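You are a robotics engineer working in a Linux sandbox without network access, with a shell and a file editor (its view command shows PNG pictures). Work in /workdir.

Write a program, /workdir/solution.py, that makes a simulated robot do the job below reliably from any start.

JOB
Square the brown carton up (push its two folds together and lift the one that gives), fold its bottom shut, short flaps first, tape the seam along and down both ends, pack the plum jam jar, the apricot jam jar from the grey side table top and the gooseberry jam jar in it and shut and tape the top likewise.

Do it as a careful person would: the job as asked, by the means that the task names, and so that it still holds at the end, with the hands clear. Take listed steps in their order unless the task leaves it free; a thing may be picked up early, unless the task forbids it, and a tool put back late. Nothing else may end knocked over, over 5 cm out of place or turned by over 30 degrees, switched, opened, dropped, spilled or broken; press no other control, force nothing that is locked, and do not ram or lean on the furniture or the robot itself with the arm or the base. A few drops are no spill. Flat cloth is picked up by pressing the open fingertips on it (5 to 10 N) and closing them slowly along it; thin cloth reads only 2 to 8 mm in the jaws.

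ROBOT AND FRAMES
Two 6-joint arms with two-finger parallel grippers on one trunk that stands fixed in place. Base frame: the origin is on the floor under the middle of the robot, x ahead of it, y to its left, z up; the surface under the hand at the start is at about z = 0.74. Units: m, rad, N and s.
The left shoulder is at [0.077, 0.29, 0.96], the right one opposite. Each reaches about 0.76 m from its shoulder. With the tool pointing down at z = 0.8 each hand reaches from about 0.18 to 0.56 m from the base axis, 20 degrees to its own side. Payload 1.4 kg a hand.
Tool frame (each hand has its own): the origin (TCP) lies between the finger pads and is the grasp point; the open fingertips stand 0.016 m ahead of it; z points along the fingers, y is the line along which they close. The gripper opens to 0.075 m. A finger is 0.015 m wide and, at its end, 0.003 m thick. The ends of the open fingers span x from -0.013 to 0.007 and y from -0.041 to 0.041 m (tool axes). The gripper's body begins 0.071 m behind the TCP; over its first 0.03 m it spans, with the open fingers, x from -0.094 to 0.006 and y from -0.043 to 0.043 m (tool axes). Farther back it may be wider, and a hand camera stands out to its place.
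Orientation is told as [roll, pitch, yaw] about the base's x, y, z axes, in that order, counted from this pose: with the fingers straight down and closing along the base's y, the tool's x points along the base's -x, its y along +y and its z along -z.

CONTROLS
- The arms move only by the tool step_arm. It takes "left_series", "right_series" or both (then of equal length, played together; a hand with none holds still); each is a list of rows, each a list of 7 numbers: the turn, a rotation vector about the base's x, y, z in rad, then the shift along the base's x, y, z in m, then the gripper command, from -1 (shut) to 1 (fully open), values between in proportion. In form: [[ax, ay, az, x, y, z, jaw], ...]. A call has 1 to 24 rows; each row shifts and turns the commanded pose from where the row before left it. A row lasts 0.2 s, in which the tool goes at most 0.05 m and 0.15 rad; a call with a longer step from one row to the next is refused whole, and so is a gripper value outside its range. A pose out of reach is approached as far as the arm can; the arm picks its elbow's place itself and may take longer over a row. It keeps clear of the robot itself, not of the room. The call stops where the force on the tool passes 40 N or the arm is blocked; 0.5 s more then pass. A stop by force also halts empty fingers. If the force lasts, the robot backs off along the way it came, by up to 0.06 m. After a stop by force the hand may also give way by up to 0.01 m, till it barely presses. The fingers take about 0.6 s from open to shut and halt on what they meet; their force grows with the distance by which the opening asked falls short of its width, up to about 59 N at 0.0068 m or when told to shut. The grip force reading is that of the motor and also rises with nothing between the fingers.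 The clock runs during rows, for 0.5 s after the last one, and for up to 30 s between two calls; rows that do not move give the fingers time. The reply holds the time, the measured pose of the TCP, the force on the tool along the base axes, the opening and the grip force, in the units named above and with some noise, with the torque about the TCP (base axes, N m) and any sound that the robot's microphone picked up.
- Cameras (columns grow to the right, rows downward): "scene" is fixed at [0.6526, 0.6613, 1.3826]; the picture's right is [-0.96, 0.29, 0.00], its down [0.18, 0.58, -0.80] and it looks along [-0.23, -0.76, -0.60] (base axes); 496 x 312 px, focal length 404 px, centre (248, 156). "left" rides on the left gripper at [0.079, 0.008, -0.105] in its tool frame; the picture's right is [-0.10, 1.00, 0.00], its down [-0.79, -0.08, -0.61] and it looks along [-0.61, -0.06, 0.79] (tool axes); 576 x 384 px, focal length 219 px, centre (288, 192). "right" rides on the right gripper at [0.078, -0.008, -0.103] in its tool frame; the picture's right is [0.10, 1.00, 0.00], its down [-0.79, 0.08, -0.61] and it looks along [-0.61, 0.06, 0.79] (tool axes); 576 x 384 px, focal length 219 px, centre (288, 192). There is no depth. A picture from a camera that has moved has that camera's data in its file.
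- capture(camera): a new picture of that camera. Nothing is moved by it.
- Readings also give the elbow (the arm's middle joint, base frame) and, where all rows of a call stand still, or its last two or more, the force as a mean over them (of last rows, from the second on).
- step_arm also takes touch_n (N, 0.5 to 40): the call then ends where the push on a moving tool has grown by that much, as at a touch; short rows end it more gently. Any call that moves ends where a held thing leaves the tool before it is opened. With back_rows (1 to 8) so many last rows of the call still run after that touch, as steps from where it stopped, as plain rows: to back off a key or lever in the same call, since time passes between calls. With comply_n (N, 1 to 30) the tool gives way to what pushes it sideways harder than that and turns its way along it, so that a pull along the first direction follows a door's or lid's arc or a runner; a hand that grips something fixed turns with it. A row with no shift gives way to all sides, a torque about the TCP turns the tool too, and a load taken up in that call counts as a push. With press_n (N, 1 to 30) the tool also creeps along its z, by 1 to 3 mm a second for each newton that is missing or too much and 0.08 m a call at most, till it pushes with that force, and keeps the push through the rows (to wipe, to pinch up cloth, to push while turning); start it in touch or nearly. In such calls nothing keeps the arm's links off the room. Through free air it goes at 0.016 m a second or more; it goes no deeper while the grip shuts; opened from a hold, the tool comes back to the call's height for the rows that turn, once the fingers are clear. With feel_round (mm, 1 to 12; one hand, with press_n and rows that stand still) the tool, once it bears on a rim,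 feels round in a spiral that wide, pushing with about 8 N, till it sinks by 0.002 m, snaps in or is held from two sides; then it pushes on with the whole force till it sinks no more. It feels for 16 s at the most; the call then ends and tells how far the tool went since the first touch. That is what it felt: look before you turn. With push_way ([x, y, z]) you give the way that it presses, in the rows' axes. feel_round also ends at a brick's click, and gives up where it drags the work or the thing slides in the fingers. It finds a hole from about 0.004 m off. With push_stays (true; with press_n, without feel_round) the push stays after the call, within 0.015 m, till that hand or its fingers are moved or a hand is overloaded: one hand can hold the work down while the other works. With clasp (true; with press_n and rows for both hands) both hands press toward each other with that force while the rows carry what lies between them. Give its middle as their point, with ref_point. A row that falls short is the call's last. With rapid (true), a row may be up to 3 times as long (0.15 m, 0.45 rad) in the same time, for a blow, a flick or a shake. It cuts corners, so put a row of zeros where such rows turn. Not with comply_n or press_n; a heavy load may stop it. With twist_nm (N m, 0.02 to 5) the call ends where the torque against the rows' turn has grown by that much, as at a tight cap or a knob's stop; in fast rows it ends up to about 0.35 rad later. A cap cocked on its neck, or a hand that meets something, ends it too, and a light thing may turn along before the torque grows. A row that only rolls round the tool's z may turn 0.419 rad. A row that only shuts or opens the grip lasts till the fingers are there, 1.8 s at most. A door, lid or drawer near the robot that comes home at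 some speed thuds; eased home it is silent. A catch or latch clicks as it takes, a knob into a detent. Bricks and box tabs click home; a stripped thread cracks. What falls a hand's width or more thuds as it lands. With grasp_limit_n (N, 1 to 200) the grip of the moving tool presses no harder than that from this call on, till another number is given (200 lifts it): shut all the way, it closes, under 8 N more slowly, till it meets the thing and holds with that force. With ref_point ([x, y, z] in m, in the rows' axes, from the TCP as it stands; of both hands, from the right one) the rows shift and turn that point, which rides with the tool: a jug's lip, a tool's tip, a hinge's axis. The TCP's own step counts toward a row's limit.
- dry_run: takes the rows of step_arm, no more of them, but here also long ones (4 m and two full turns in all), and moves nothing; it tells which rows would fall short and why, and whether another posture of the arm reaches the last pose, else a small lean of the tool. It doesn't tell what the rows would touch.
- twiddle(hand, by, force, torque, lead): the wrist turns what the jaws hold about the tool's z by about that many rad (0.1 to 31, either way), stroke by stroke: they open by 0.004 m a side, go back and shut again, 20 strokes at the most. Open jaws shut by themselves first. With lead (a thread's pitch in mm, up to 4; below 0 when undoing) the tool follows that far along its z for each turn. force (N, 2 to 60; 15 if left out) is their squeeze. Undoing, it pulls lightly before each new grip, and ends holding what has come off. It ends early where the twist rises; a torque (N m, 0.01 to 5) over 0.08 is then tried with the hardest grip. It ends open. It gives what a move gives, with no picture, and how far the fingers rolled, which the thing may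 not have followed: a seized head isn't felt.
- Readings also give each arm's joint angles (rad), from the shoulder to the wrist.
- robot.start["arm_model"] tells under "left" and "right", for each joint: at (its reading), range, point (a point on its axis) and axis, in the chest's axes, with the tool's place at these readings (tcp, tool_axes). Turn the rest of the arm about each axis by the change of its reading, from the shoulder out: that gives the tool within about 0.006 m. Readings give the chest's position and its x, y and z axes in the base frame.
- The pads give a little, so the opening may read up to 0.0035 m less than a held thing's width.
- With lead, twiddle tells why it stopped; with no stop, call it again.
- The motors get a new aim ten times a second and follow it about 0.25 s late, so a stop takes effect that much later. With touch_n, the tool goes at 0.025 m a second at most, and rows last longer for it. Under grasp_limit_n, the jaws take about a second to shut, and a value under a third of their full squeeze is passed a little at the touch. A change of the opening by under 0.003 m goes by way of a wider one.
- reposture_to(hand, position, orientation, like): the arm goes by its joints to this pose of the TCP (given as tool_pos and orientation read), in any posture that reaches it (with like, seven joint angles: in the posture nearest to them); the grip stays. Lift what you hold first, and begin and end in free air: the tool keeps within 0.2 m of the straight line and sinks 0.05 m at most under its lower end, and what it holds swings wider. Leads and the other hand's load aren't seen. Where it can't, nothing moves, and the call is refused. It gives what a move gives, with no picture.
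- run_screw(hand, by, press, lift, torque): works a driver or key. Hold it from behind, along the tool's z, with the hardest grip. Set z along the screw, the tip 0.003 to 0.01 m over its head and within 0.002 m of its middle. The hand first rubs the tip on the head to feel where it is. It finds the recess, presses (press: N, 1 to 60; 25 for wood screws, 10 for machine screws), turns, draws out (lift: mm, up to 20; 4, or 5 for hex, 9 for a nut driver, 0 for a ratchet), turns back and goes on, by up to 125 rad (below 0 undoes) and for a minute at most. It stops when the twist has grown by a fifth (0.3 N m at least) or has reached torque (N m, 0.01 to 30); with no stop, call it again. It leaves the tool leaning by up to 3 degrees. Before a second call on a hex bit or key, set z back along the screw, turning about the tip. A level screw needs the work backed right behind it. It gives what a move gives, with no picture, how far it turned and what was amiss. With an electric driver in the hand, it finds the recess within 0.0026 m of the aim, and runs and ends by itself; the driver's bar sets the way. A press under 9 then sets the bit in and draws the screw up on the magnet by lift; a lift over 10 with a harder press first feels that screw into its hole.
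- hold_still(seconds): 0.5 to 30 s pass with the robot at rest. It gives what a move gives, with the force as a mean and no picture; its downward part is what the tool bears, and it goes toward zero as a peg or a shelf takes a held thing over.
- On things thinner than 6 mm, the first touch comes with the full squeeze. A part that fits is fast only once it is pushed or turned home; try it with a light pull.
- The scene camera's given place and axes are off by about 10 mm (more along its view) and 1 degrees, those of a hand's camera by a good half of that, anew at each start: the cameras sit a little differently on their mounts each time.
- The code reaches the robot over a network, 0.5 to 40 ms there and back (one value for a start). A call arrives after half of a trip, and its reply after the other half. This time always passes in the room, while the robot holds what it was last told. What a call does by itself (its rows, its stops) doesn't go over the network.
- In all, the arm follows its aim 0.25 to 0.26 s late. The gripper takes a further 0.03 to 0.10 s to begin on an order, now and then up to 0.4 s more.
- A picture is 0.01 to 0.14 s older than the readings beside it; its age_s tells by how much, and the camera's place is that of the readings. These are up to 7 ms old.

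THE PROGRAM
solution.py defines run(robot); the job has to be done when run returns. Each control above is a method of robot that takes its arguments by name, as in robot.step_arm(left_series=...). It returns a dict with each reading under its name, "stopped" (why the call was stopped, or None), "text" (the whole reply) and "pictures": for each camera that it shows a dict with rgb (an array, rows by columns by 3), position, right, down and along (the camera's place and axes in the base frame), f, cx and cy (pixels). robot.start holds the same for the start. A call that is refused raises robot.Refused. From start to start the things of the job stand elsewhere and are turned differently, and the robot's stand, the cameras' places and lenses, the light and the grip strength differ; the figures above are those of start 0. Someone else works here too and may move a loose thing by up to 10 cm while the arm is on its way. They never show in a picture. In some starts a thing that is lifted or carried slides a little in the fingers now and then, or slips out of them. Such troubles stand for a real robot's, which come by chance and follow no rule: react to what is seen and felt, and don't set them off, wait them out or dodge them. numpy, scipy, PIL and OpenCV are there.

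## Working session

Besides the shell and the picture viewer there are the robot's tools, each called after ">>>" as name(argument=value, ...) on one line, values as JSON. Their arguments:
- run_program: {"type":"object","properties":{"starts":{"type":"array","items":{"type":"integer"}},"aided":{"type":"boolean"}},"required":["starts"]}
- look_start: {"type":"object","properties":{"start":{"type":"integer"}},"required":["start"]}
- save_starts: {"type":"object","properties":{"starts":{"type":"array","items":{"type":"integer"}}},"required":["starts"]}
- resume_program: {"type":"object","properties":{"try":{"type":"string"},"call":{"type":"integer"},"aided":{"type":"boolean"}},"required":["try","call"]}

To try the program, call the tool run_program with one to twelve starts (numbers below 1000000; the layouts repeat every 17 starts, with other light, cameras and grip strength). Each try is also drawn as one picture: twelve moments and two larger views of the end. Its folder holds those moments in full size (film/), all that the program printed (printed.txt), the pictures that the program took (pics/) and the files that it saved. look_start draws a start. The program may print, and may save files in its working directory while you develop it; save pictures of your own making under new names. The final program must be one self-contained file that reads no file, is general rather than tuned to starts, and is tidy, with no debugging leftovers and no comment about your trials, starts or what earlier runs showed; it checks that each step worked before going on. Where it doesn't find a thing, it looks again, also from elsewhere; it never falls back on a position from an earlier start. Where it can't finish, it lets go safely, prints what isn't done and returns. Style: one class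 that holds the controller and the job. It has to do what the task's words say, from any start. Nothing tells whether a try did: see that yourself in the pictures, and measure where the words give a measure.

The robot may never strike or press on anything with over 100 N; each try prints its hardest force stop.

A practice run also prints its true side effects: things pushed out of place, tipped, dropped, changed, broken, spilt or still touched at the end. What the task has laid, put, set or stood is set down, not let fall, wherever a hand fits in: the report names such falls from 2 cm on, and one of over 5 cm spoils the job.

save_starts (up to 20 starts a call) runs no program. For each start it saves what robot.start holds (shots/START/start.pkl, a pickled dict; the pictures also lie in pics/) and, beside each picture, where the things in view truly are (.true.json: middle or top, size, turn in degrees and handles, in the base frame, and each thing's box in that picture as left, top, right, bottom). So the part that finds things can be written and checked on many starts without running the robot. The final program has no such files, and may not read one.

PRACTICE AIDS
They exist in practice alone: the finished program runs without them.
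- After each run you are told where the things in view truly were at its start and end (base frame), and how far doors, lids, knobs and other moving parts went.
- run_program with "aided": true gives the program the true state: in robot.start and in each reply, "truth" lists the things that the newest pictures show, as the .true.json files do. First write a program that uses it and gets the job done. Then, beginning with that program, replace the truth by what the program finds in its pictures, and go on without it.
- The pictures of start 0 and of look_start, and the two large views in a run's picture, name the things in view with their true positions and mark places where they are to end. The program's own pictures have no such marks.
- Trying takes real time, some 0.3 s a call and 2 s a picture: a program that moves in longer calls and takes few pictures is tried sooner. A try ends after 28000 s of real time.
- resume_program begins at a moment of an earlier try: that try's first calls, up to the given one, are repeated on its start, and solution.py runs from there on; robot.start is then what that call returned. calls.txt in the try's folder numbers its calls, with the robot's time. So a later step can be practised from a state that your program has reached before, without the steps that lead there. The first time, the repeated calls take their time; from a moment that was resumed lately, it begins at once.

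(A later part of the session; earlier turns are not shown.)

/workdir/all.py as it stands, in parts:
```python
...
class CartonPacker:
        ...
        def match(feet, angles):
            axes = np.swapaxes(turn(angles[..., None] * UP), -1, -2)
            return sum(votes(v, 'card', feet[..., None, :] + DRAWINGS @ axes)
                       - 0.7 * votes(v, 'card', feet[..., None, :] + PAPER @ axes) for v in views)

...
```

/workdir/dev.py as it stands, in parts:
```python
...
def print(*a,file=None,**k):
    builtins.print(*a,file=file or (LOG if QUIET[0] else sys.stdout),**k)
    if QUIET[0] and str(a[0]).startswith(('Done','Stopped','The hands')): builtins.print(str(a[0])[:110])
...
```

```bash
cd /workdir && sed -n '/^long (3,39)/,/^!478/p' runs/090_start30/log.txt | cut -c1-210; echo; sed -n '/^long (35,90)/,/^fold_long ok/p' runs/090_start30/log.txt | cut -c1-210
```

```text
long (3,39) True
stroke left ('front', 'bottom') (0.0,0.9,-1.0)
stroke right ('back', 'bottom') (0.5,0.2,1.0)
     confirm the carton left 33151 0.04
[413] |l tip(-53.7,-74.4,19.7) e(1.3,-1.2,0.7) r0 F(0.9,0.6,-0.1) w36.2
     confirm the carton right 28665 0.02
    1 r 38>41(1,-2,-3)(0.0,0.0,0.0) (-1,0,-2)
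     truth 12 res 1.2 moved (-1,-1,1) (0.1,0.0,0.1) open 87.2 lb:91 bb:42 rb:89
         r flap 43 outer(35,56,-3) inner(35,80,9) w26 give(-5,-1,-2,-9,-5,-2)
    2 r 42>43(2,-2,-2)(0.0,-0.1,-0.4) (-1,0,-3)
     truth 12 res 1.2 moved (-1,-1,1) (0.0,0.0,0.1) open 87.2 lb:91 bb:45 rb:89
         r flap 45 outer(35,56,-3) inner(35,80,7) w26 give(-5,8,-9,-1,-7,-8)
    3 r 45>46(2,-1,-1)(0.1,-0.3,-0.7) (-1,-1,-3)
     truth 12 res 1.2 moved (-1,-1,1) (0.0,0.0,0.1) open 87.2 lb:91 bb:48 rb:89
         r flap 48 outer(35,55,-3) inner(35,81,5) w26 give(-4,3,2,-11,-2,-5)
    4 r 49>50(2,-1,-2)(0.3,-0.4,-0.9) (-1,0,-3)
     truth 12 res 1.2 moved (-1,-1,1) (0.0,0.0,0.1) open 87.2 lb:91 bb:52 rb:89
         r flap 52 outer(35,55,-3) inner(35,81,3) w26 give(-5,7,0,-2,-2,-9)
    5 r 53>54(2,0,-2)(0.4,-0.6,-1.2) (-1,-1,-3)
     truth 12 res 1.3 moved (-1,-1,1) (0.0,0.0,0.1) open 87.2 lb:91 bb:56 rb:89
         r flap 56 outer(35,55,-3) inner(35,81,0) w26 give(-5,11,-1,6,1,-5)
    6 r 57>58(2,0,-1)(0.5,-0.7,-1.5) (-1,0,-3)
     truth 12 res 1.2 moved (-1,-1,1) (0.0,0.0,0.1) open 87.2 lb:91 bb:60 rb:89
         r flap 61 outer(35,55,-4) inner(35,81,-3) w26 give(-7,11,6,10,3,-6)
    7 r 62>64(0,0,-2)(0.6,-1.0,-1.7) (-1,0,-2)
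     truth 12 res 1.2 moved (-1,-1,1) (0.0,0.0,0.0) open 87.2 lb:91 bb:66 rb:89
         r flap 66 outer(36,81,-6) inner(36,54,-4) w26 give(-8,19,4,24,5,-12)
    8 r 67>68(0,0,-1)(0.6,-1.2,-2.1) (-1,0,0)
     truth 12 res 1.2 moved (-1,-1,1) (0.0,0.0,0.1) open 87.2 lb:91 bb:69 rb:89
         r flap 69 outer(36,80,-7) inner(36,54,-4) w26 give(-3,29,6,29,13,-11)
    9 r 71>72(0,1,-1)(0.6,-1.4,-2.1) (-2,1,2)
     truth 12 res 1.2 moved (-1,-1,1) (0.0,0.0,0.1) open 87.2 lb:91 bb:74 rb:89
         r flap 74 outer(36,80,-9) inner(37,54,-4) w26 give(-2,30,7,36,20,-14)
    10 r 76>77(0,2,-1)(0.6,-1.5,-2.2) (-2,2,3)
     truth 12 res 1.3 moved (-1,-1,1) (0.0,0.0,0.1) open 87.2 lb:91 bb:78 rb:89
         r flap 78 outer(36,79,-11) inner(36,53,-4) w26 give(-1,29,12,38,27,-14)
    11 r 82>84(0,2,-2)(0.6,-1.6,-2.2) (-2,2,6)
     truth 12 res 1.2 moved (-2,-1,1) (0.0,0.0,0.1) open 87.2 lb:91 bb:85 rb:89 bt:1
         r flap 85 outer(36,77,-14) inner(36,53,-4) w26 give(-1,31,15,48,32,-16)
    12 r 88>90(0,3,-2)(0.6,-1.7,-2.2) (-2,1,8)
     truth 12 res 1.2 moved (-2,-1,1) (0.0,0.0,0.2) open 87.2 lb:91 bb:90 rb:90 bt:2
         r flap 90 outer(36,76,-16) inner(36,53,-4) w26 give(-1,38,15,58,34,-21)
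    1 l 2>1(-2,-1,2)(0.0,0.0,0.0) 
     truth 12 res 1.3 moved (3,5,1) (0.0,0.0,-0.3) open 87.3 fb:3 lb:91 bb:90 rb:90
         l flap 3 outer(-61,58,1) inner(-61,59,27) w26 give(16,-11,4,3,-29,11)
    2 l 8>8(-2,-1,0)(-0.2,0.0,0.1) 
     truth 12 res 1.0 moved (2,5,1) (0.0,0.0,-0.3) open 87.3 fb:8 lb:91 bb:90 rb:90
         l flap 8 outer(-61,58,2) inner(-61,62,28) w26 give(32,-9,11,23,-67,24)
    3 l 14>13(-2,-1,1)(-0.5,0.1,0.1) 
     truth 12 res 1.0 moved (2,5,1) (0.0,0.0,-0.1) open 87.3 fb:11 lb:91 bb:90 rb:90
         l flap 12 outer(-61,58,2) inner(-61,63,28) w27 give(39,-1,6,54,-96,34)
    4 l 20>17(-2,0,3)(-0.8,0.2,0.2) 
     truth 12 res 1.3 moved (1,4,1) (0.1,0.0,-0.1) open 87.3 fb:14 lb:91 bb:90 rb:90 bt:2
         l flap 14 outer(-61,58,2) inner(-60,64,28) w27 give(46,3,14,74,-115,38)
    5 l 27>26(-2,-1,0)(-1.2,0.4,0.3) 
     truth 12 res 0.9 moved (0,4,1) (0.0,-0.1,-0.1) open 87.3 fb:22 lb:91 bb:90 rb:90 bt:2
         l flap 22 outer(-61,58,2) inner(-61,68,27) w27 give(48,9,24,91,-120,40)
    6 l 34>34(-1,-1,0)(-1.4,0.5,0.2) 
     truth 12 res 1.0 moved (0,4,1) (0.0,0.0,0.0) open 87.3 fb:30 lb:91 bb:90 rb:90 bt:3
         l flap 30 outer(-60,58,0) inner(-61,71,24) w27 give(43,16,25,113,-113,40)
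    7 l 41>39(-1,-1,2)(-1.7,0.6,0.1) 
     truth 12 res 1.1 moved (0,3,1) (0.0,0.0,-0.1) open 87.4 fb:35 lb:91 bb:90 rb:90 bt:3
         l flap 35 outer(-61,59,-1) inner(-61,74,21) w27 give(41,24,28,125,-106,41)
    8 l 43>41(-1,0,2)(-1.7,0.5,0.3) 
     truth 12 res 1.2 moved (-1,3,1) (0.0,-0.1,-0.1) open 87.4 fb:37 lb:91 bb:90 rb:90 bt:3
         l flap 37 outer(-61,58,-1) inner(-61,74,21) w27 give(41,25,30,129,-104,40)
    9 l 43>43(-1,-1,0)(-1.8,0.6,0.4) 
     truth 12 res 0.8 moved (-1,3,1) (0.0,-0.1,-0.2) open 87.4 fb:39 lb:91 bb:90 rb:90 bt:3
         l flap 40 outer(-61,58,-1) inner(-61,75,19) w27 give(39,25,26,136,-107,40)
    10 l 44>44(-1,0,0)(-1.9,0.6,0.3) 
     truth 12 res 0.9 moved (-1,3,1) (0.0,-0.1,-0.1) open 87.4 fb:40 lb:91 bb:90 rb:90 bt:3
         l flap 41 outer(-61,58,-2) inner(-61,75,19) w27 give(38,25,28,138,-102,41)
    11 l 49>50(0,0,-1)(-2.1,0.6,0.2) 
     truth 12 res 1.1 moved (-1,3,1) (0.0,-0.1,-0.2) open 87.5 fb:46 lb:91 bb:90 rb:90 bt:3
         l flap 46 outer(-61,58,-2) inner(-61,77,17) w27 give(34,30,29,145,-96,42)
    12 l 56>57(0,1,-2)(-2.2,0.7,0.0) 
     truth 12 res 1.0 moved (-1,3,1) (0.0,-0.1,-0.1) open 87.5 fb:54 lb:91 bb:90 rb:90 bt:3
         l flap 55 outer(-61,57,-3) inner(-62,79,12) w26 give(31,38,32,152,-77,40)
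    13 l 62>81(11,-5,-18)(-2.4,0.7,-0.2) 
     truth 12 res 0.8 moved (-1,4,1) (0.0,-0.1,0.0) open 87.5 fb:80 lb:91 bb:90 rb:90 bt:3
         l flap 81 outer(-72,64,-8) inner(-73,90,-4) w26 give(10,39,28,105,-51,29)
Trying again: the left finger slipped off its flap.
!478 the left finger slipped off its flap @strokes<fold_long<fold_long<shut_and_tape

long (35,90) False
stroke left ('front', 'bottom') (0.0,0.8,-1.0)
stroke right ('back', 'bottom') (0.5,0.2,1.0)
     confirm the carton right 21055 0.02
    1 l 0>10(-1,2,-11)(0.0,0.0,0.0) r 0>5(0,-1,-6)(0.0,0.0,0.0) 
     truth 12 res 1.3 moved (-1,3,1) (0.1,0.0,0.0) open 87.2 fb:41 lb:91 bb:53 rb:89
         l flap 41 outer(-61,47,-28) inner(-62,64,-8) w26 give(0,-7,-2,1,-6,4)  r flap 53 outer(33,34,-42) inner(33,57,-30) w26 give(-1,12,-16,4,-1,-1)
    1 l 0>7(-1,1,-8)(-0.2,0.2,-0.8) r 0>5(0,-1,-5)(-0.1,0.0,-0.6) 
     truth 12 res 1.3 moved (-1,3,1) (0.1,0.0,0.0) open 87.2 fb:41 lb:91 bb:53 rb:89
         l flap 41 outer(-61,46,-31) inner(-61,63,-12) w26 give(-3,-6,-4,3,3,3)  r flap 53 outer(33,34,-42) inner(33,56,-30) w26 give(-1,12,-16,15,4,-3)
    2 l 6>24(-2,-2,-19)(-0.4,0.2,-1.5) r 6>22(-1,-4,-16)(-0.1,0.0,-1.1) 
     truth 12 res 1.2 moved (-9,1,1) (-0.1,0.1,2.5) open 87.2 fb:41 lb:91 bb:53 rb:89
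         l flap 41 outer(-57,51,-27) inner(-60,68,-8) w26 give(2,-5,4,2,-10,6)  r flap 53 outer(37,55,-27) inner(36,79,-17) w26 give(-6,-4,-6,-3,-4,-6)
    2 l 6>19(-1,0,-13)(-0.6,0.0,-3.0) r 6>16(0,-2,-10)(-0.7,0.0,-2.9) 
     truth 12 res 1.2 moved (-9,1,1) (-0.1,0.1,2.5) open 87.2 fb:41 lb:91 bb:53 rb:89
         l flap 41 outer(-58,46,-31) inner(-60,64,-11) w26 give(-3,-7,5,-3,5,3)  r flap 53 outer(36,50,-30) inner(35,73,-19) w26 give(-5,0,-11,16,3,-8)
    2 l 6>11(0,1,-6)(-0.8,0.0,-4.0) r 6>10(-3,-2,-4)(-1.0,0.2,-4.1) 
     truth 12 res 1.2 moved (-9,1,1) (-0.1,0.1,2.5) open 87.2 fb:41 lb:91 bb:53 rb:89
         l flap 41 outer(-59,41,-36) inner(-60,58,-16) w26 give(-6,-5,-3,3,-4,-1)  r flap 53 outer(39,45,-34) inner(38,68,-23) w26 give(-11,4,-10,12,4,-5)
    3 l 12>19(2,3,-7)(-0.9,-0.4,-4.5) r 12>16(1,-1,-5)(-1.4,-0.3,-4.5) 
     truth 12 res 1.2 moved (-9,1,1) (-0.1,0.1,2.5) open 87.2 fb:41 lb:91 bb:53 rb:89
         l flap 41 outer(-62,43,-29) inner(-63,60,-10) w26 give(3,-6,4,-4,1,4)  r flap 53 outer(35,48,-29) inner(34,72,-19) w26 give(-8,-2,-2,-4,-3,-4)
    3 l 12>16(1,2,-5)(-0.9,-0.2,-5.0) r 12>15(0,1,-3)(-1.5,-0.2,-5.1) 
     truth 12 res 1.2 moved (-9,1,1) (-0.1,0.1,2.5) open 87.2 fb:41 lb:91 bb:53 rb:89
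         l flap 41 outer(-61,42,-31) inner(-62,60,-12) w26 give(-2,-4,-2,-2,-3,2)  r flap 53 outer(36,46,-29) inner(35,70,-19) w26 give(-8,1,-10,8,0,-5)
    4 l 18>25(1,3,-7)(-0.8,-0.7,-5.4) r 18>22(0,1,-4)(-1.6,-0.5,-5.6) 
     truth 12 res 1.2 moved (-10,0,1) (0.0,0.0,3.2) open 87.2 fb:41 lb:91 bb:53 rb:89
         l flap 42 outer(-60,42,-27) inner(-62,60,-8) w26 give(5,-2,-1,9,-1,6)  r flap 53 outer(36,52,-23) inner(35,76,-13) w26 give(-8,-3,-4,-4,-6,-5)
    5 l 25>30(2,4,-5)(-1.1,-1.1,-5.8) r 25>27(0,3,-3)(-1.7,-0.8,-6.2) 
     truth 12 res 1.3 moved (-12,0,1) (0.0,0.0,3.7) open 87.2 fb:44 lb:91 bb:53 rb:89
         l flap 45 outer(-60,40,-26) inner(-62,59,-8) w26 give(4,2,-1,17,-3,4)  r flap 53 outer(36,54,-16) inner(35,78,-7) w26 give(-8,-2,-7,3,-1,-6)
    6 l 33>34(2,6,-1)(-1.2,-1.7,-6.1) r 33>32(-1,8,1)(-2.0,-1.2,-6.8) 
     truth 12 res 1.2 moved (-13,0,1) (0.0,0.0,3.8) open 87.2 fb:47 lb:91 bb:53 rb:89
         l flap 48 outer(-60,37,-26) inner(-62,56,-8) w26 give(5,2,3,21,-1,7)  r flap 53 outer(37,52,-12) inner(36,77,-3) w26 give(-8,0,-8,2,-2,-5)
    7 l 40>38(2,7,2)(-1.4,-1.8,-6.0) r 42>41(-1,10,0)(-2.2,-1.5,-7.0) 
     truth 12 res 1.2 moved (-13,0,1) (0.0,0.0,3.8) open 87.2 fb:49 lb:91 bb:53 rb:89
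         l flap 50 outer(-61,36,-25) inner(-62,56,-8) w26 give(5,3,11,16,-10,6)  r flap 53 outer(37,52,-4) inner(35,77,3) w26 give(-7,-4,-6,-1,0,-3)
    7 l 40>39(2,6,0)(-1.4,-1.2,-5.8) r 42>42(0,4,0)(-2.3,-0.5,-7.3) 
     truth 12 res 1.1 moved (-14,0,1) (0.1,-0.1,4.2) open 87.2 fb:50 lb:91 bb:53 rb:89
         l flap 50 outer(-60,36,-25) inner(-61,56,-8) w26 give(7,1,6,17,-16,8)  r flap 53 outer(36,60,-4) inner(34,84,3) w26 give(-7,1,-12,5,-1,-6)
    8 l 42>40(2,6,2)(-1.5,-0.9,-5.7) r 50>48(-1,5,1)(-2.4,-1.2,-7.4) 
     truth 12 res 1.0 moved (-14,0,1) (0.0,0.0,4.3) open 87.2 fb:50 lb:91 bb:58 rb:89
         l flap 50 outer(-60,37,-24) inner(-61,56,-8) w26 give(9,-1,10,6,-24,7)  r flap 58 outer(36,59,-3) inner(35,85,0) w26 give(-9,-1,-3,-10,-9,0)
    9 l 42>41(0,4,1)(-1.5,-0.3,-5.6) r 58>57(-2,6,1)(-2.4,-1.7,-7.0) 
     truth 12 res 0.9 moved (-14,0,1) (0.0,0.0,4.3) open 87.2 fb:51 lb:91 bb:65 rb:89
         l flap 51 outer(-58,39,-25) inner(-60,59,-8) w26 give(11,-1,6,12,-22,8)  r flap 65 outer(35,85,-5) inner(36,59,-4) w26 give(-8,0,-4,-24,-5,0)
    10 l 43>42(0,2,0)(-1.7,0.0,-5.6) r 66>65(-2,8,0)(-2.5,-2.1,-6.4) 
     truth 12 res 1.1 moved (-14,0,1) (0.1,0.0,4.2) open 87.4 fb:52 lb:91 bb:71 rb:89
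         l flap 52 outer(-58,41,-24) inner(-60,61,-8) w26 give(10,-1,4,17,-24,8)  r flap 71 outer(36,84,-7) inner(37,59,-4) w26 give(-4,15,-4,-38,-5,0)
    11 l 48>45(-1,3,3)(-2.0,-0.3,-5.6) r 77>78(-3,8,-2)(-2.5,-2.4,-5.6) 
     truth 12 res 1.0 moved (-14,1,1) (0.0,0.0,4.1) open 87.6 fb:54 lb:91 bb:82 rb:89
         l flap 54 outer(-58,41,-23) inner(-59,62,-8) w26 give(12,1,12,19,-17,9)  r flap 82 outer(36,83,-13) inner(38,59,-4) w26 give(0,18,-7,-36,10,2)
    12 l 55>52(0,5,2)(-2.1,-0.7,-5.4) r 88>89(-2,8,-2)(-2.6,-2.6,-5.0) 
     truth 12 res 1.2 moved (-13,1,1) (0.0,0.0,4.2) open 87.6 fb:60 lb:91 bb:90 rb:90 ft:2
         l flap 61 outer(-59,38,-21) inner(-61,61,-8) w26 give(10,6,7,33,-17,6)  r flap 90 outer(36,81,-16) inner(38,59,-4) w26 give(0,22,3,-39,18,-3)
    13 l 62>80(9,-1,-19)(0.0,0.0,0.0) 
     truth 12 res 0.9 moved (-10,5,1) (-0.1,0.0,5.2) open 87.3 fb:83 lb:91 bb:90 rb:90 ft:3
         l flap 83 outer(-68,47,-11) inner(-71,73,-8) w26 give(17,24,27,77,-33,12)
    13 l 62>80(9,-1,-19)(0.2,-0.2,-1.3) 
     truth 12 res 0.9 moved (-10,5,1) (-0.1,0.0,5.2) open 87.3 fb:83 lb:91 bb:90 rb:90 ft:3
         l flap 84 outer(-68,46,-11) inner(-71,72,-9) w26 give(12,17,20,54,-22,9)
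    13 l 62>79(8,0,-17)(0.5,-0.3,-2.5) 
     truth 12 res 0.9 moved (-10,5,1) (-0.1,0.0,5.2) open 87.3 fb:83 lb:91 bb:90 rb:90 ft:3
         l flap 83 outer(-68,46,-12) inner(-71,72,-9) w26 give(8,12,12,32,-12,5)
    13 l 62>78(8,0,-17)(0.8,-0.5,-3.6) 
     truth 12 res 1.0 moved (-10,4,1) (-0.1,0.0,5.2) open 87.3 fb:83 lb:91 bb:90 rb:90 ft:3
         l flap 83 outer(-68,45,-12) inner(-71,71,-10) w26 give(3,7,5,12,-6,3)
    13 l 62>72(6,-2,-10)(1.1,-0.6,-4.7) 
     truth 12 res 1.0 moved (-10,4,1) (-0.1,0.1,5.2) open 87.2 fb:78 lb:91 bb:90 rb:90 ft:3
         l flap 78 outer(-65,46,-15) inner(-68,72,-10) w26 give(0,6,8,-9,-2,1)
    13 l 62>67(2,-2,-6)(1.5,-0.8,-5.3) 
     truth 12 res 0.9 moved (-10,4,1) (-0.1,0.0,5.2) open 87.2 fb:74 lb:91 bb:90 rb:90 ft:3
         l flap 74 outer(-62,46,-16) inner(-64,71,-9) w26 give(-1,6,4,-6,4,0)
    14 l 69>62(-5,5,6)(1.5,-1.7,-5.6) 
     truth 12 res 1.1 moved (-10,5,1) (-0.1,0.0,5.2) open 87.2 fb:71 lb:91 bb:90 rb:90 ft:3
         l flap 71 outer(-54,42,-19) inner(-56,67,-10) w26 give(1,14,14,17,2,-1)
    14 l 69>63(-5,2,5)(0.9,-1.2,-5.3) 
     truth 12 res 1.0 moved (-10,5,1) (-0.1,0.0,5.2) open 87.2 fb:71 lb:91 bb:90 rb:90 ft:3
         l flap 71 outer(-54,44,-18) inner(-56,69,-9) w26 give(-1,15,13,33,-7,0)
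    14 l 69>66(-2,3,2)(0.2,-0.8,-5.3) 
     truth 12 res 0.8 moved (-10,5,1) (-0.1,0.0,5.2) open 87.2 fb:73 lb:91 bb:90 rb:90 ft:3
         l flap 74 outer(-57,43,-17) inner(-59,68,-9) w26 give(2,13,13,36,-9,3)
    15 l 76>72(-2,7,4)(-0.2,-1.2,-5.2) 
     truth 12 res 0.9 moved (-10,4,1) (0.0,0.0,5.2) open 87.2 fb:77 lb:91 bb:90 rb:90 ft:3
         l flap 77 outer(-57,39,-14) inner(-59,65,-8) w26 give(3,18,18,43,-8,5)
    16 l 83>77(-1,9,6)(-0.5,-1.1,-5.0) 
     truth 12 res 1.0 moved (-10,4,1) (0.0,0.0,5.2) open 87.2 fb:80 lb:91 bb:90 rb:90 ft:3
         l flap 81 outer(-58,38,-13) inner(-60,64,-8) w26 give(5,25,22,41,-2,3)
    16 l 83>80(-1,4,2)(-0.3,-0.4,-4.5) 
     truth 12 res 0.8 moved (-10,5,1) (-0.1,0.0,5.2) open 87.2 fb:83 lb:91 bb:90 rb:90 ft:3
         l flap 84 outer(-59,42,-11) inner(-61,68,-8) w26 give(4,25,18,52,-10,3)
[564] |l tip(-67.5,-53.5,69.1) e(-2.5,2.3,-2.9) r1 F(0.1,10.0,0.5) w26.2 |r tip(-43.6,-49.3,90.3) e(-0.8,3.3,-1.6) r0 F(1.1,14.2,-1.1) w0.0
     truth 10 res 0.9 moved (-10,5,1) (-0.1,-0.1,5.2) open 87.3 fb:90 lb:91 bb:90 rb:90 ft:3
steep 0.4499999999994263
[568] |l tip(-65.3,-50.0,70.1) e(-0.3,5.8,-1.9) r1 F(0.0,12.8,0.2) w26.2
     truth 10 res 0.9 moved (-13,2,1) (0.0,0.1,5.1) open 87.3 fb:90 lb:91 bb:53 rb:90 bt:2
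CK long call 570 t 795 cpu 46
fold_long ok ('left', 5) 4
```

```bash
cd /workdir && cat > t59.py <<'E'
import re,glob
for p in sorted(glob.glob('runs/0[789]*_*/log.txt')):
    mode=''; out=[]
    for l in open(p):
        if l.startswith('stroke'): mode='long' if ("'front'" in l or "'back'" in l) else 'short'; mode+=' top' if "'top'" in l else ''
        if re.match(r'\s+\d+ [lr] -?\d+>',l):
            for h,a,b in re.findall(r'([lr]) (-?\d+)>(-?\d+)',l):
                if int(b)>max(int(a),10)+11: out.append('%s:%s%s>%s'%(mode,h,a,b))
    if out: print(p[5:-8],out[:8])
E
python t59.py
```

```text
071_start0 [':l90>106', ':l40>52', ':l42>54', ':l42>54']
074_start0 ['short:r20>35', 'short:r28>43', 'short:r37>53', 'short:r47>60', 'short:r13>28', 'short:r20>38', 'short:r28>48', 'short:r37>58']
074_start2 ['short:r13>25', 'short:r20>36', 'short:r28>45', 'short:r37>52', 'short:r13>25', 'short:r20>35', 'short:r28>44', 'short:r37>52']
074_start4 ['short:r20>34', 'short:r28>43', 'short:r37>50', 'short:r20>34', 'short:r28>43', 'short:r37>51', 'short:r47>59']
074_start5 ['short:r20>34', 'short:r28>42', 'short:r37>52', 'short:r20>35', 'short:r28>42', 'short:r37>52', 'short:r47>59', 'short:r20>36']
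074_start6 ['short:r20>33', 'short:r28>42', 'short:r37>50', 'short:r47>59', 'short:r58>70', 'short:l99>112']
076_start0 ['short:l80>96']
076_start1 ['long:l6>22', 'long:l12>33', 'long:r12>27', 'long:l18>44', 'long:r18>33', 'long:l25>53', 'long:r25>38', 'long:l33>57']
076_start10 ['short:r13>27', 'short:r20>37', 'short:r28>47', 'short:r37>54', 'short:r47>64', 'short:r58>72', 'short:l80>92', 'short:l90>102']
076_start13 ['short:l99>111', 'short:r13>28', 'short:r20>39', 'short:r28>47', 'short:r37>57', 'short:r47>64', 'short:r58>74', 'short:l70>83']
076_start15 ['long:l12>30', 'long:r12>26', 'long:l18>40', 'long:r18>33', 'long:l25>48', 'long:r25>37', 'long:l33>54', 'long:l40>61']
076_start16 ['short:l90>102', 'long:l6>24', 'long:l12>34', 'long:r12>25', 'long:l18>44', 'long:r18>31', 'long:l25>53', 'long:r25>37']
076_start7 ['long:l12>32', 'long:r12>27', 'long:l18>42', 'long:r18>34', 'long:l25>51', 'long:r25>37', 'long:l33>59', 'long:l40>66']
076_start9 ['short:l80>92', 'long:l40>52', 'long:l6>22', 'long:l12>33', 'long:r12>25', 'long:l18>41', 'long:r18>33', 'long:l25>48']
079_start19 ['long top:l62>102', 'long top:l62>98', 'long top:l62>91', 'long top:l62>88', 'long top:l62>87', 'long top:l62>87', 'long top:l62>77']
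079_start20 ['long:l6>26', 'long:l62>87', 'long:l62>87', 'long:l62>86', 'long:l62>80', 'long:l6>26', 'long:l18>31', 'long:l62>88']
079_start21 ['long:l6>23', 'long:r6>22', 'long:l62>88', 'long:l62>86', 'long:l62>80', 'long top:l6>23', 'long top:l62>102', 'long top:l62>99']
079_start25 ['long:l6>24', 'long:l62>89', 'long:l62>83', 'long:l62>77', 'long:l6>23', 'long:l62>89', 'long:l62>84', 'long:l62>74']
079_start26 ['long:l6>27', 'long:l62>87', 'long:l62>86', 'long:l62>80', 'long:l62>74', 'long:l6>24', 'long:l62>88', 'long:l62>87']
079_start27 ['long top:r66>78', 'long top:r66>78', 'long top:l42>69', 'long top:l42>73', 'long top:l42>61', 'long top:l42>57', 'long top:r6>22', 'long top:l42>68']
079_start28 ['long:l6>25', 'long:l62>85', 'long:l62>81', 'long:l62>78', 'long:l62>74']
079_start29 ['long top:r6>24', 'long top:l62>80', 'long top:l62>80', 'long top:l62>79', 'long top:l6>25', 'long top:r6>26', 'long top:l62>100', 'long top:l62>88']
079_start33 ['long:l6>26', 'long:l62>88', 'long:l62>87', 'long:l62>86', 'long:l62>78', 'long:l6>26', 'long:l62>88', 'long:l62>87']
081_start22 ['long:l6>24', 'long:r6>22', 'long:l62>93', 'long:l62>91', 'long:l62>83', 'long:l6>22', 'long:r6>22', 'long:l62>92']
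081_start32 ['long:l62>87', 'long:l62>85', 'long:l62>78', 'long:l6>22', 'long:l62>88', 'long:l62>85', 'long:l62>78']
081_start34 ['long top:r6>22', 'long top:l6>26', 'long top:l6>22', 'long top:r6>23', 'long top:l62>92', 'long top:l62>86', 'long top:l62>79']
081_start35 ['long top:l69>81', 'long top:l69>81', 'long top:l69>81']
089_start44 ['long:l40>67', 'long:l40>70', 'long:l40>61', 'long:l40>53']
090_start21 ['long:l62>104']
090_start22 ['long:l62>109']
090_start24 ['long:l62>77', 'long:l62>76', 'long:l62>74', 'long:l6>23', 'long:r6>22', 'long:l62>80', 'long:l62>79', 'long:l62>78']
090_start25 ['long:l40>83', 'long:l70>82', 'long:l70>84', 'long:l70>83']
090_start30 ['long:l48>62', 'long:l48>63', 'long:l48>63', 'long:l62>113', 'long:l62>81', 'long:l6>24', 'long:r6>22', 'long:l62>80']
090_start64 ['long:l6>22', 'long:l62>104']
```

```bash
cd /workdir && awk '/^long \(0,0\)/{n++} n==2' runs/090_start64/log.txt | sed -n '1,/^!549/p' | cut -c1-200
```

```text
long (0,0) False
stroke left ('back', 'bottom') (0.0,0.8,-1.0)
stroke right ('front', 'bottom') (0.5,0.1,1.0)
     confirm the carton right 33818 0.01
    1 l 0>10(0,2,-10)(0.0,0.0,0.0) r 0>7(0,-2,-7)(0.0,0.0,0.0) 
     truth 11 res 1.1 moved (103,94,1) (0.2,0.0,-178.9) open 89.6 lb:92 bb:53 rb:93 bt:5
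         l flap 53 outer(59,128,27) inner(58,149,44) w27 give(1,-2,-1,-4,-5,6)  r flap -1 outer(-38,59,105) inner(-38,54,131) w26 give(1,-3,10,-11,-3,3)
    1 l 0>8(0,2,-9)(0.0,0.1,-0.8) r 0>4(2,-2,-5)(-0.1,-0.3,-0.7) 
     truth 11 res 1.1 moved (103,94,1) (0.2,0.0,-178.9) open 89.6 lb:92 bb:53 rb:93 bt:5
         l flap 53 outer(59,129,28) inner(58,150,45) w27 give(-5,1,-12,3,1,3)  r flap -1 outer(-36,58,107) inner(-37,53,133) w26 give(4,-3,12,-3,4,-1)
    1 l 0>3(0,0,-3)(0.0,0.2,-1.5) r 0>4(0,-1,-4)(0.0,-0.5,-1.1) 
     truth 11 res 1.1 moved (103,94,1) (0.2,0.0,-178.9) open 89.6 lb:92 bb:53 rb:93 bt:5
         l flap 53 outer(58,134,31) inner(58,156,47) w27 give(-3,2,-13,5,4,0)  r flap -1 outer(-38,57,108) inner(-39,53,134) w26 give(-1,-5,15,-2,6,-3)
    2 l 6>22(1,-2,-16)(0.0,0.1,-1.7) r 6>20(1,-5,-14)(-0.1,-0.7,-1.5) 
     truth 11 res 1.0 moved (97,90,1) (0.3,0.1,-175.4) open 87.2 lb:92 bb:53 rb:93 bt:5
         l flap 53 outer(54,129,25) inner(51,150,42) w27 give(6,4,-9,-7,-4,3)  r flap -0 outer(-40,61,82) inner(-42,55,107) w26 give(3,-22,29,-20,-1,2)
    2 l 6>19(0,-2,-14)(0.3,-0.3,-3.0) r 6>13(-1,-2,-7)(-0.3,-0.9,-3.0) 
     truth 11 res 1.0 moved (96,90,1) (0.2,0.1,-175.2) open 87.2 lb:92 bb:53 rb:93 bt:5
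         l flap 53 outer(52,131,27) inner(49,152,44) w27 give(-4,9,-19,5,4,1)  r flap -0 outer(-42,59,89) inner(-45,54,114) w26 give(2,-8,11,0,5,-3)
    2 l 6>10(0,-4,-5)(0.3,-0.5,-4.1) r 6>8(0,-2,-3)(-0.6,-0.9,-3.8) 
     truth 11 res 1.0 moved (96,90,1) (0.2,0.1,-175.2) open 87.2 lb:92 bb:53 rb:93 bt:5
         l flap 53 outer(51,140,30) inner(49,161,46) w27 give(-3,10,-7,-5,7,-3)  r flap -0 outer(-42,59,93) inner(-44,54,119) w26 give(3,-9,17,-7,5,-2)
    3 l 12>16(0,-3,-5)(0.6,-1.4,-4.3) r 12>15(1,-1,-3)(-0.6,-1.6,-3.9) 
     truth 11 res 1.0 moved (96,90,1) (0.2,0.1,-175.2) open 87.2 lb:92 bb:53 rb:93 bt:5
         l flap 53 outer(52,134,29) inner(49,155,45) w27 give(5,14,-2,-3,2,3)  r flap -0 outer(-40,58,87) inner(-42,52,113) w26 give(4,-12,22,-16,-6,2)
    4 l 18>26(1,0,-9)(0.7,-2.1,-4.5) r 18>23(-1,0,-6)(-0.5,-1.9,-4.1) 
     truth 11 res 1.1 moved (95,90,1) (0.2,0.0,-175.0) open 87.2 lb:92 bb:53 rb:93 bt:5
         l flap 53 outer(53,125,29) inner(50,146,45) w27 give(6,14,6,-4,-1,8)  r flap 0 outer(-42,56,78) inner(-44,50,103) w26 give(-1,-14,20,-13,-5,-1)
    4 l 18>25(2,4,-8)(0.7,-2.2,-5.1) r 18>21(-1,1,-4)(-0.9,-1.4,-5.1) 
     truth 11 res 1.0 moved (95,90,1) (0.2,0.0,-174.9) open 87.2 lb:92 bb:53 rb:93 bt:5
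         l flap 53 outer(54,125,33) inner(52,146,49) w27 give(4,11,1,-8,7,4)  r flap 0 outer(-42,57,80) inner(-44,50,105) w26 give(-1,-15,17,-8,1,-2)
    4 l 18>22(1,3,-5)(0.7,-1.9,-5.7) r 18>20(-1,1,-3)(-1.1,-1.1,-5.8) 
     truth 11 res 1.0 moved (95,90,1) (0.2,0.0,-174.9) open 87.2 lb:92 bb:53 rb:93 bt:5
         l flap 53 outer(52,128,33) inner(50,149,49) w27 give(3,8,0,-9,11,1)  r flap 0 outer(-41,57,81) inner(-44,51,106) w26 give(0,-15,14,-2,5,-3)
    5 l 25>30(2,7,-5)(0.5,-2.4,-5.8) r 25>23(-1,3,1)(-1.3,-1.5,-6.2) 
     truth 11 res 1.0 moved (95,90,1) (0.2,0.0,-174.9) open 87.2 lb:92 bb:53 rb:93 bt:5
         l flap 53 outer(54,121,36) inner(52,142,52) w27 give(2,10,-7,5,7,4)  r flap 0 outer(-41,55,80) inner(-44,48,105) w26 give(-1,-16,24,-17,-2,-2)
    5 l 25>28(1,7,-4)(0.2,-1.8,-6.2) r 25>23(-1,3,1)(-1.3,-1.2,-6.2) 
     truth 11 res 1.0 moved (95,90,1) (0.2,0.0,-174.9) open 87.2 lb:92 bb:53 rb:93 bt:5
         l flap 53 outer(53,123,36) inner(51,144,52) w27 give(1,3,-6,-2,3,2)  r flap 0 outer(-41,55,80) inner(-44,48,105) w26 give(-1,-17,22,-21,-5,-1)
    6 l 33>34(2,10,-1)(-0.2,-2.1,-6.3) r 33>31(0,6,2)(-1.4,-1.7,-6.1) 
     truth 11 res 1.0 moved (95,90,1) (0.2,0.0,-174.9) open 87.2 lb:92 bb:53 rb:93 bt:5
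         l flap 53 outer(54,119,39) inner(52,140,54) w27 give(3,3,-7,4,3,5)  r flap 0 outer(-41,51,76) inner(-43,43,101) w26 give(1,-17,23,-18,-2,1)
    6 l 33>33(1,6,-1)(-0.5,-1.2,-6.5) r 33>31(0,3,1)(-1.3,-1.1,-6.0) 
     truth 11 res 1.0 moved (93,90,1) (0.3,-0.1,-174.1) open 87.2 lb:92 bb:53 rb:93 bt:5
         l flap 53 outer(52,121,35) inner(50,142,51) w27 give(3,0,-2,-6,1,6)  r flap 0 outer(-40,53,71) inner(-43,45,96) w26 give(0,-13,19,-16,-3,2)
    7 l 40>36(1,8,3)(-0.6,-1.5,-6.4) r 42>39(-2,6,2)(-1.3,-1.8,-5.7) 
     truth 11 res 1.1 moved (92,90,1) (0.2,-0.1,-173.8) open 87.2 lb:92 bb:55 rb:93 bt:5
         l flap 55 outer(51,121,32) inner(49,143,47) w27 give(7,0,10,-11,1,9)  r flap 0 outer(-41,49,68) inner(-44,40,92) w26 give(-2,-11,25,-23,-8,1)
    7 l 40>38(1,7,2)(-0.7,-0.9,-6.1) r 42>39(-1,6,2)(-1.4,-1.3,-5.3) 
     truth 11 res 1.0 moved (92,90,1) (0.3,-0.1,-173.9) open 87.2 lb:92 bb:56 rb:93 bt:5
         l flap 56 outer(51,120,30) inner(48,142,45) w27 give(8,-1,0,-3,-14,5)  r flap 2 outer(-40,50,67) inner(-43,41,91) w26 give(3,-9,17,-26,-4,4)
    8 l 42>39(1,7,3)(-1.0,-0.5,-6.0) r 50>49(-3,7,1)(-1.5,-1.5,-4.8) 
     truth 11 res 1.1 moved (92,91,1) (0.2,0.1,-173.5) open 87.2 lb:92 bb:62 rb:93 bt:5
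         l flap 63 outer(51,122,15) inner(48,146,27) w27 give(11,-3,5,-12,-20,7)  r flap 2 outer(-41,45,62) inner(-44,35,86) w26 give(1,-11,20,-35,-8,3)
    9 l 42>40(1,5,1)(-1.2,0.1,-5.8) r 58>57(-3,4,0)(-1.6,-1.6,-4.5) 
     truth 11 res 1.0 moved (91,91,2) (0.6,0.3,-173.4) open 87.3 fb:3 lb:92 bb:69 rb:93 bt:5
         l flap 70 outer(51,122,0) inner(48,147,9) w27 give(12,-3,4,-15,-28,8)  r flap 3 outer(-40,42,54) inner(-43,32,77) w26 give(0,-10,20,-38,-2,9)
    10 l 43>41(1,4,2)(-1.2,0.3,-5.7) r 66>66(-2,4,0)(-1.9,-1.9,-4.2) 
     truth 11 res 1.3 moved (90,90,2) (0.6,0.5,-172.9) open 87.2 fb:3 lb:92 bb:75 rb:93 bt:5
         l flap 75 outer(51,122,-12) inner(48,148,-6) w27 give(12,-1,2,-15,-35,8)  r flap 3 outer(-39,36,49) inner(-42,26,72) w26 give(5,2,25,-46,-2,4)
    11 l 48>43(0,5,4)(-1.2,0.1,-5.6) r 77>78(-1,5,-2)(-2.0,-2.3,-3.7) 
     truth 11 res 1.1 moved (90,89,1) (0.2,0.0,-173.0) open 87.2 fb:3 lb:92 bb:83 rb:93 bt:6
         l flap 84 outer(51,118,-29) inner(48,144,-26) w27 give(17,4,3,-5,-30,10)  r flap 3 outer(-38,27,47) inner(-41,16,70) w26 give(8,6,23,-39,9,3)
    12 l 55>47(-1,8,7)(-1.2,-0.1,-5.3) r 88>89(-1,6,-2)(-2.1,-2.5,-3.3) 
     truth 11 res 1.1 moved (90,89,1) (0.4,-0.1,-173.0) open 87.2 fb:3 lb:92 bb:90 rb:93 bt:6
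         l flap 90 outer(47,140,-40) inner(50,113,-39) w27 give(18,14,4,9,-41,14)  r flap 4 outer(-38,18,46) inner(-41,8,69) w26 give(7,15,27,-32,15,-1)
    12 l 55>62(1,-7,-7)(-1.3,0.5,-4.8) r 88>93(0,2,-5)(-2.1,-1.7,-3.1) 
     truth 11 res 1.1 moved (74,78,1) (0.2,0.2,-168.4) open 87.2 lb:92 bb:73 rb:93 bt:6
         l flap 73 outer(53,123,0) inner(47,147,7) w27 give(3,12,4,2,-15,10)  r flap 2 outer(-34,12,22) inner(-39,1,45) w26 give(7,5,22,-22,14,-2)
    12 l 55>61(2,-3,-7)(-1.2,0.0,-5.3) r 88>92(0,0,-4)(-2.1,-1.8,-3.9) 
     truth 11 res 1.2 moved (74,78,1) (0.1,0.3,-168.3) open 87.2 lb:92 bb:71 rb:93 bt:6
         l flap 72 outer(53,125,6) inner(47,149,15) w27 give(1,10,1,-1,-4,6)  r flap 2 outer(-33,13,20) inner(-38,2,42) w26 give(5,0,21,-18,10,-3)
    13 l 62>104(21,-4,-43)(0.0,0.0,0.0) 
     truth 11 res 1.0 moved (54,55,1) (0.3,0.0,-175.7) open 91.2 lb:91 bb:80 rb:115 bt:7
         l flap 80 outer(81,121,24) inner(78,147,29) w27 give(3,18,14,29,-4,-2)
Trying again: the left finger slipped off its flap.
!549 the left finger slipped off its flap @strokes<fold_long<fold_long<shut_and_tape
```

```bash
cd /workdir && sed -n '/^!311/,/^!549/p' runs/090_start64/log.txt | grep -vE "^\s+[0-9]+ [lr] |^         [lr] flap" | uniq | cut -c1-200 | awk '!/truth/ || (substr($0,index($0,"open"))!=last) {print} /truth/{last=substr($0,index($0,"open"))}' | head -130
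```

```text
!311 the carton is not where it was @confirm<confirm_carton<straddle<fold_long<fold_long<shut_and_tape
     bb:45 bt:5 lb:91 lw:87 rb:93 | F (93,-27,156) 149.0 180 
     fit 0.891
     class (0,0,-1) 1.53 0.852 0
     class (0,0,1) 1.53 0.879 0
     class (-1,-1,0) 1.53 0.869 0
     class (-1,1,0) 1.53 0.816 0
     class (1,1,0) 1.53 0.890 0
     class (1,-1,0) 1.53 0.832 0
[321]      carton False moved (0,0,0) y (0.00,0.00,-1.00) open 87.5 lb:90 rb:90
     truth 10 res 1.1 moved (-55,-175,29) (69.7,-57.4,13.5) open 87.2 lb:90 bb:45 rb:93 bt:5
     fit 0.876
     class (0,0,-1) 1.53 0.811 0
     class (0,0,1) 1.52 0.858 0
     class (0,-1,0) 1.53 0.857 0
     class (-1,0,0) 1.53 0.784 0
     class (0,1,0) 1.52 0.867 0
     class (1,0,0) 1.53 0.809 0
[324]      carton False moved (0,0,0) y (0.00,0.00,-1.00) open 87.5 lb:90 rb:90
     truth 12 res 1.1 moved (-55,-175,29) (69.7,-57.4,13.4) open 87.2 lb:91 bb:45 rb:93 bt:5
     fit 0.827
     class (0,0,-1) 1.53 0.800 0
     class (0,0,1) 1.53 0.840 0
     class (-1,-1,0) 1.53 0.920 16474
     class (-1,1,0) 1.53 0.825 0
     class (1,1,0) 1.53 0.918 0
     class (1,-1,0) 1.52 0.872 0
[327]      carton True moved (2,-134,-38) y (-0.49,-0.87,0.00) open 87.5 lb:90 rb:90
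carry left 1.13
     confirm the carton left 44400 0.04
[334] |l tip(-21.9,-94.0,144.9) e(-0.3,1.4,-0.7) r0 F(-0.8,-0.6,0.1) w2.6
     fit 0.862
     class (0,0,-1) 1.53 0.908 0
     class (0,0,1) 1.53 0.903 0
     class (-1,-1,0) 1.53 0.893 0
     class (-1,1,0) 1.53 0.888 0
     class (1,1,0) 1.53 0.905 0
     class (1,-1,0) 1.53 0.856 0
[346]      carton False moved (0,0,0) y (0.00,0.00,-1.00) open 87.5 lb:90 rb:90
     truth 12 res 0.8 moved (7,38,29) (60.3,-66.7,3.2) open 87.2 lb:89 bb:46 rb:90 bt:4
     fit 0.910
     class (0,0,-1) 1.53 0.912 0
     class (0,0,1) 1.52 0.905 0
     class (-1,-1,0) 1.53 0.883 0
     class (-1,1,0) 1.53 0.844 0
     class (1,1,0) 1.53 0.916 0
     class (1,-1,0) 1.53 0.838 0
[349]      carton False moved (0,0,0) y (0.00,0.00,-1.00) open 87.5 lb:90 rb:90
     fit 0.903
     class (0,0,-1) 1.53 0.893 0
     class (0,0,1) 1.53 0.923 25790
     class (-1,-1,0) 1.52 0.867 0
     class (-1,1,0) 1.53 0.828 0
     class (1,1,0) 1.53 0.913 0
     class (1,-1,0) 1.53 0.820 0
[352]      carton True moved (47,117,0) y (0.00,0.00,-1.00) open 87.5 fb:36 lb:89 bb:-3 rb:89
carry left 1.37
     confirm the carton left 86595 0.25
Trying again: the carton is not where it was.
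!356 the carton is not where it was @confirm<confirm_carton<carry_carton<stand_at_station<shut_and_tape
     bb:46 bt:4 lb:89 rb:90 | F (15,-27,37) 134.0 180 
     fit 0.911
     class (0,0,-1) 1.52 0.840 0
     class (0,0,1) 1.53 0.884 0
     class (-1,1,0) 1.53 0.888 0
     class (1,1,0) 1.53 0.847 0
     class (1,-1,0) 1.53 0.882 0
     class (-1,-1,0) 1.53 0.800 0
[367]      carton False moved (0,0,0) y (0.00,0.00,-1.00) open 87.5 fb:36 lb:89 bb:-3 rb:89
     fit 0.901
     class (0,0,-1) 1.53 0.909 0
     class (0,0,1) 1.53 0.911 0
     class (-1,0,0) 1.53 0.910 0
     class (1,1,0) 1.53 0.879 0
     class (1,0,0) 1.52 0.927 26315
     class (-1,-1,0) 1.54 0.811 0
[370]      carton True moved (-5,1,-33) y (0.73,-0.69,0.00) open 87.4 fb:36 lb:89 bb:-3 rb:89
Trying again: no flap to carry the carton by is in reach.
!370 no flap to carry the carton by is in reach @carry_carton<stand_at_station<shut_and_tape
     bb:46 bt:4 lb:89 rb:90 | F (2,41,11) 134.0 180 
     fit 0.877
     class (1,-1,0) 1.52 0.920 0
     class (-1,1,0) 1.53 0.898 0
     class (0,0,-1) 1.53 0.903 0
     class (1,1,0) 1.53 0.883 0
     class (0,0,1) 1.53 0.903 0
     class (-1,-1,0) 1.53 0.806 0
[380]      carton False moved (0,0,0) y (0.73,-0.69,0.00) open 87.4 fb:36 lb:89 bb:-3 rb:89
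     fit 0.879
     class (1,-1,0) 1.53 0.888 0
     class (-1,1,0) 1.53 0.941 24162
     class (0,0,-1) 1.53 0.938 26188
     class (1,1,0) 1.53 0.890 0
     class (0,0,1) 1.52 0.925 24626
     class (-1,-1,0) 1.53 0.881 0
[384]      carton True moved (24,-30,-11) y (0.72,0.69,0.00) open 87.6 fb:36 lb:89 bb:-3 rb:89
carry left 1.29
     confirm the carton left 39410 0.09
[391] |l tip(-21.7,-94.8,158.2) e(-1.4,0.6,10.8) r1 F(0.0,-0.2,-0.7) w2.6
     fit 0.959
[403]      carton True moved (4,0,0) y (0.00,0.00,-1.00) open 87.5 fb:40 lb:90 rb:90
     truth 12 res 1.2 moved (113,92,1) (0.1,0.0,178.4) open 88.0 lb:89 bb:46 rb:90 bt:5
stroke right ('right', 'bottom') (0.0,-0.3,1.0)
stroke left ('left', 'bottom') (0.6,-0.5,1.0)
     confirm the carton left 27739 0.06
     fit 0.948
[438]      carton True moved (-8,-1,0) y (0.00,0.00,-1.00) open 87.6 fb:44 lb:89 rb:90
     truth 12 res 1.2 moved (112,92,1) (0.0,0.0,-179.5) open 87.2 lb:93 bb:47 rb:93 bt:6
CK short call 439 t 814 cpu 74
pinch -0.09999999999999998 1 0.2
     fit 0.934
[460]      carton True moved (2,0,0) y (0.00,0.00,-1.00) open 87.6 fb:44 lb:89 rb:89
     truth 12 res 1.2 moved (115,93,1) (0.1,0.1,-178.9) open 87.2 lb:92 bb:53 rb:93 bt:5
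pinch 5.551115123125783e-17 -1 0.1
     fit 0.916
     class (0,0,-1) 1.53 0.823 0
     class (0,0,1) 1.53 0.920 0
     class (1,1,0) 1.53 0.856 0
     class (1,-1,0) 1.53 0.854 0
     class (-1,-1,0) 1.53 0.877 0
     class (-1,1,0) 1.53 0.835 0
[481]      carton False moved (0,0,0) y (0.00,0.00,-1.00) open 87.6 fb:44 lb:90 rb:89
     truth 12 res 1.3 moved (124,83,1) (0.0,0.0,179.6) open 92.2 lb:92 bb:53 rb:93 bt:5
     fit 0.947
[484]      carton True moved (17,-13,0) y (0.00,0.00,-1.00) open 87.8 fb:45 lb:89 rb:89
[487]      gun True (0.98,0.92) err(4,0,0) 1.8 tilt 0
CK overfolded call 488 t 931 cpu 79
long (0,0) False
stroke left ('back', 'bottom') (0.0,0.8,-1.0)
stroke right ('front', 'bottom') (0.5,0.1,1.0)
```

```bash
cd /workdir && cat runs/088_start64/printed.txt | cut -c1-200; cat runs/088_start44/printed.txt | cut -c1-200; sed -n '/^CK overfolded/,/^!311/p' runs/090_start64/log.txt | head -20 | cut -c1-200; sed -n 300,313p runs/090_start64/calls.txt | cut -c1-200; ls runs/090_start64/film runs/090_start64/pics | tr '\n' ' ' | cut -c1-1500
```

```text
Trying again: the left hand did not come to rest on the shut flaps.
Trying again: a flap does not give.
Trying again: a flap does not give.
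Trying again: a flap does not give.
Stopped: a flap does not give. Not done: shutting and taping the bottom, turning the carton over, packing the plum jam jar, packing the apricot jam jar, packing the gooseberry jam jar, looking at the 
Trying again: the lower flap could not be held.
Trying again: the left hand did not come to rest on the shut flaps.
Trying again: a flap does not give.
Trying again: a move was cut short: stopped in row 18 (right hand): the arm was blocked (forearm on something outside); the commanded pose is now the measured one.
Trying again: the carton is not where it was.
Trying again: a move was cut short: stopped in row 1 (left hand): the arm was blocked (hand on something outside); the commanded pose is now the measured one.
Stopped: the tape did not catch on the end wall. Not done: shutting and taping the bottom, turning the carton over, packing the plum jam jar, packing the apricot jam jar, packing the gooseberry jam ja
CK overfolded call 306 t 572 cpu 39
     truth 9 res 1.1 moved (-55,-175,29) (69.6,-57.3,13.5) open 87.2 lb:91 bb:45 rb:93
long (0,0) False
stroke left ('front', 'bottom') (0.0,0.8,-1.0)
stroke right ('back', 'bottom') (0.5,0.1,1.0)
     confirm the carton right 31441 0.71
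Trying again: the carton is not where it was.
!311 the carton is not where it was @confirm<confirm_carton<straddle<fold_long<fold_long<shut_and_tape
CK overfolded call 488 t 931 cpu 79
     truth 10 res 1.1 moved (106,97,1) (-0.2,0.0,178.6) open 92.2 lb:92 bb:53 rb:93 bt:5
long (0,0) False
stroke left ('back', 'bottom') (0.0,0.8,-1.0)
stroke right ('front', 'bottom') (0.5,0.1,1.0)
     confirm the carton right 33818 0.01
    1 l 0>10(0,2,-10)(0.0,0.0,0.0) r 0>7(0,-2,-7)(0.0,0.0,0.0) 
     truth 11 res 1.1 moved (103,94,1) (0.2,0.0,-178.9) open 89.6 lb:92 bb:53 rb:93 bt:5
         l flap 53 outer(59,128,27) inner(58,149,44) w27 give(1,-2,-1,-4,-5,6)  r flap -1 outer(-38,59,105) inner(-38,54,131) w26 give(1,-3,10,-11,-3,3)
    1 l 0>8(0,2,-9)(0.0,0.1,-0.8) r 0>4(2,-2,-5)(-0.1,-0.3,-0.7) 
     truth 11 res 1.1 moved (103,94,1) (0.2,0.0,-178.9) open 89.6 lb:92 bb:53 rb:93 bt:5
         l flap 53 outer(59,129,28) inner(58,150,45) w27 give(-5,1,-12,3,1,3)  r flap -1 outer(-36,58,107) inner(-37,53,133) w26 give(4,-3,12,-3,4,-1)
300 565.1 s step_arm
301 566.6 s step_arm
302 567.8 s step_arm
303 569.8 s step_arm
304 570.5 s step_arm
305 570.5 s capture
306 571.7 s step_arm
307 571.7 s capture
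308 577.2 s step_arm
309 582.0 s step_arm
310 582.7 s step_arm
311 582.7 s capture
312 582.8 s capture
313 583.9 s step_arm
runs/090_start64/film: 00_0s.png 01_337s.png 02_951s.png 03_969s.png 04_1053s.png 05_1059s.png 06_1070s.png 07_1074s.png 08_1077s.png 09_1082s.png 10_1085s.png 11_1094s.png  runs/090_start64/pics: 000_left.json 000_left.png 000_right.json 000_right.png 000_scene.json 000_scene.png 005_right.json 005_right.png 009_right.json 009_right.png 012_right.json 012_right.png 016_right.json 016_right.png 021_right.json 021_right.png 025_right.json 025_right.png 029_right.json 029_right.png 034_right.json 034_right.png 041_left.json 041_left.png 045_left.json 045_left.png 048_left.json 048_left.png 052_left.json 052_left.png 055_left.json 055_left.png 059_left.json 059_left.png 062_left.json 062_left.png 066_left.json 066_left.png 070_scene.json 070_scene.png 073_right.json 073_right.png 077_left.json 077_left.png 080_left.json 080_left.png 085_left.json 085_left.png 091_right.json 091_right.png 098_right.json 098_right.png 108_right.json 108_right.png 115_right.json 115_right.png 128_right.json 128_right.png 133_right.json 133_right.png 149_right.json 149_right.png 154_right.json 154_right.png 164_left.json 164_left.png 167_right.json 167_right.png 171_right.json 171_right.png 180_left.json 180_left.png 217_left.json 217_left.png 220_right.json 220_right.png 229_right.json 229_right.png 241_left.json 241_left.png 244_right.json 244_right.png 247_left.json 247_left.png 253_left.json 253_left.png 277_left.json 277_left.png 280_right.json 280_right.png 302_left.json 302_left.png 305_right
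```

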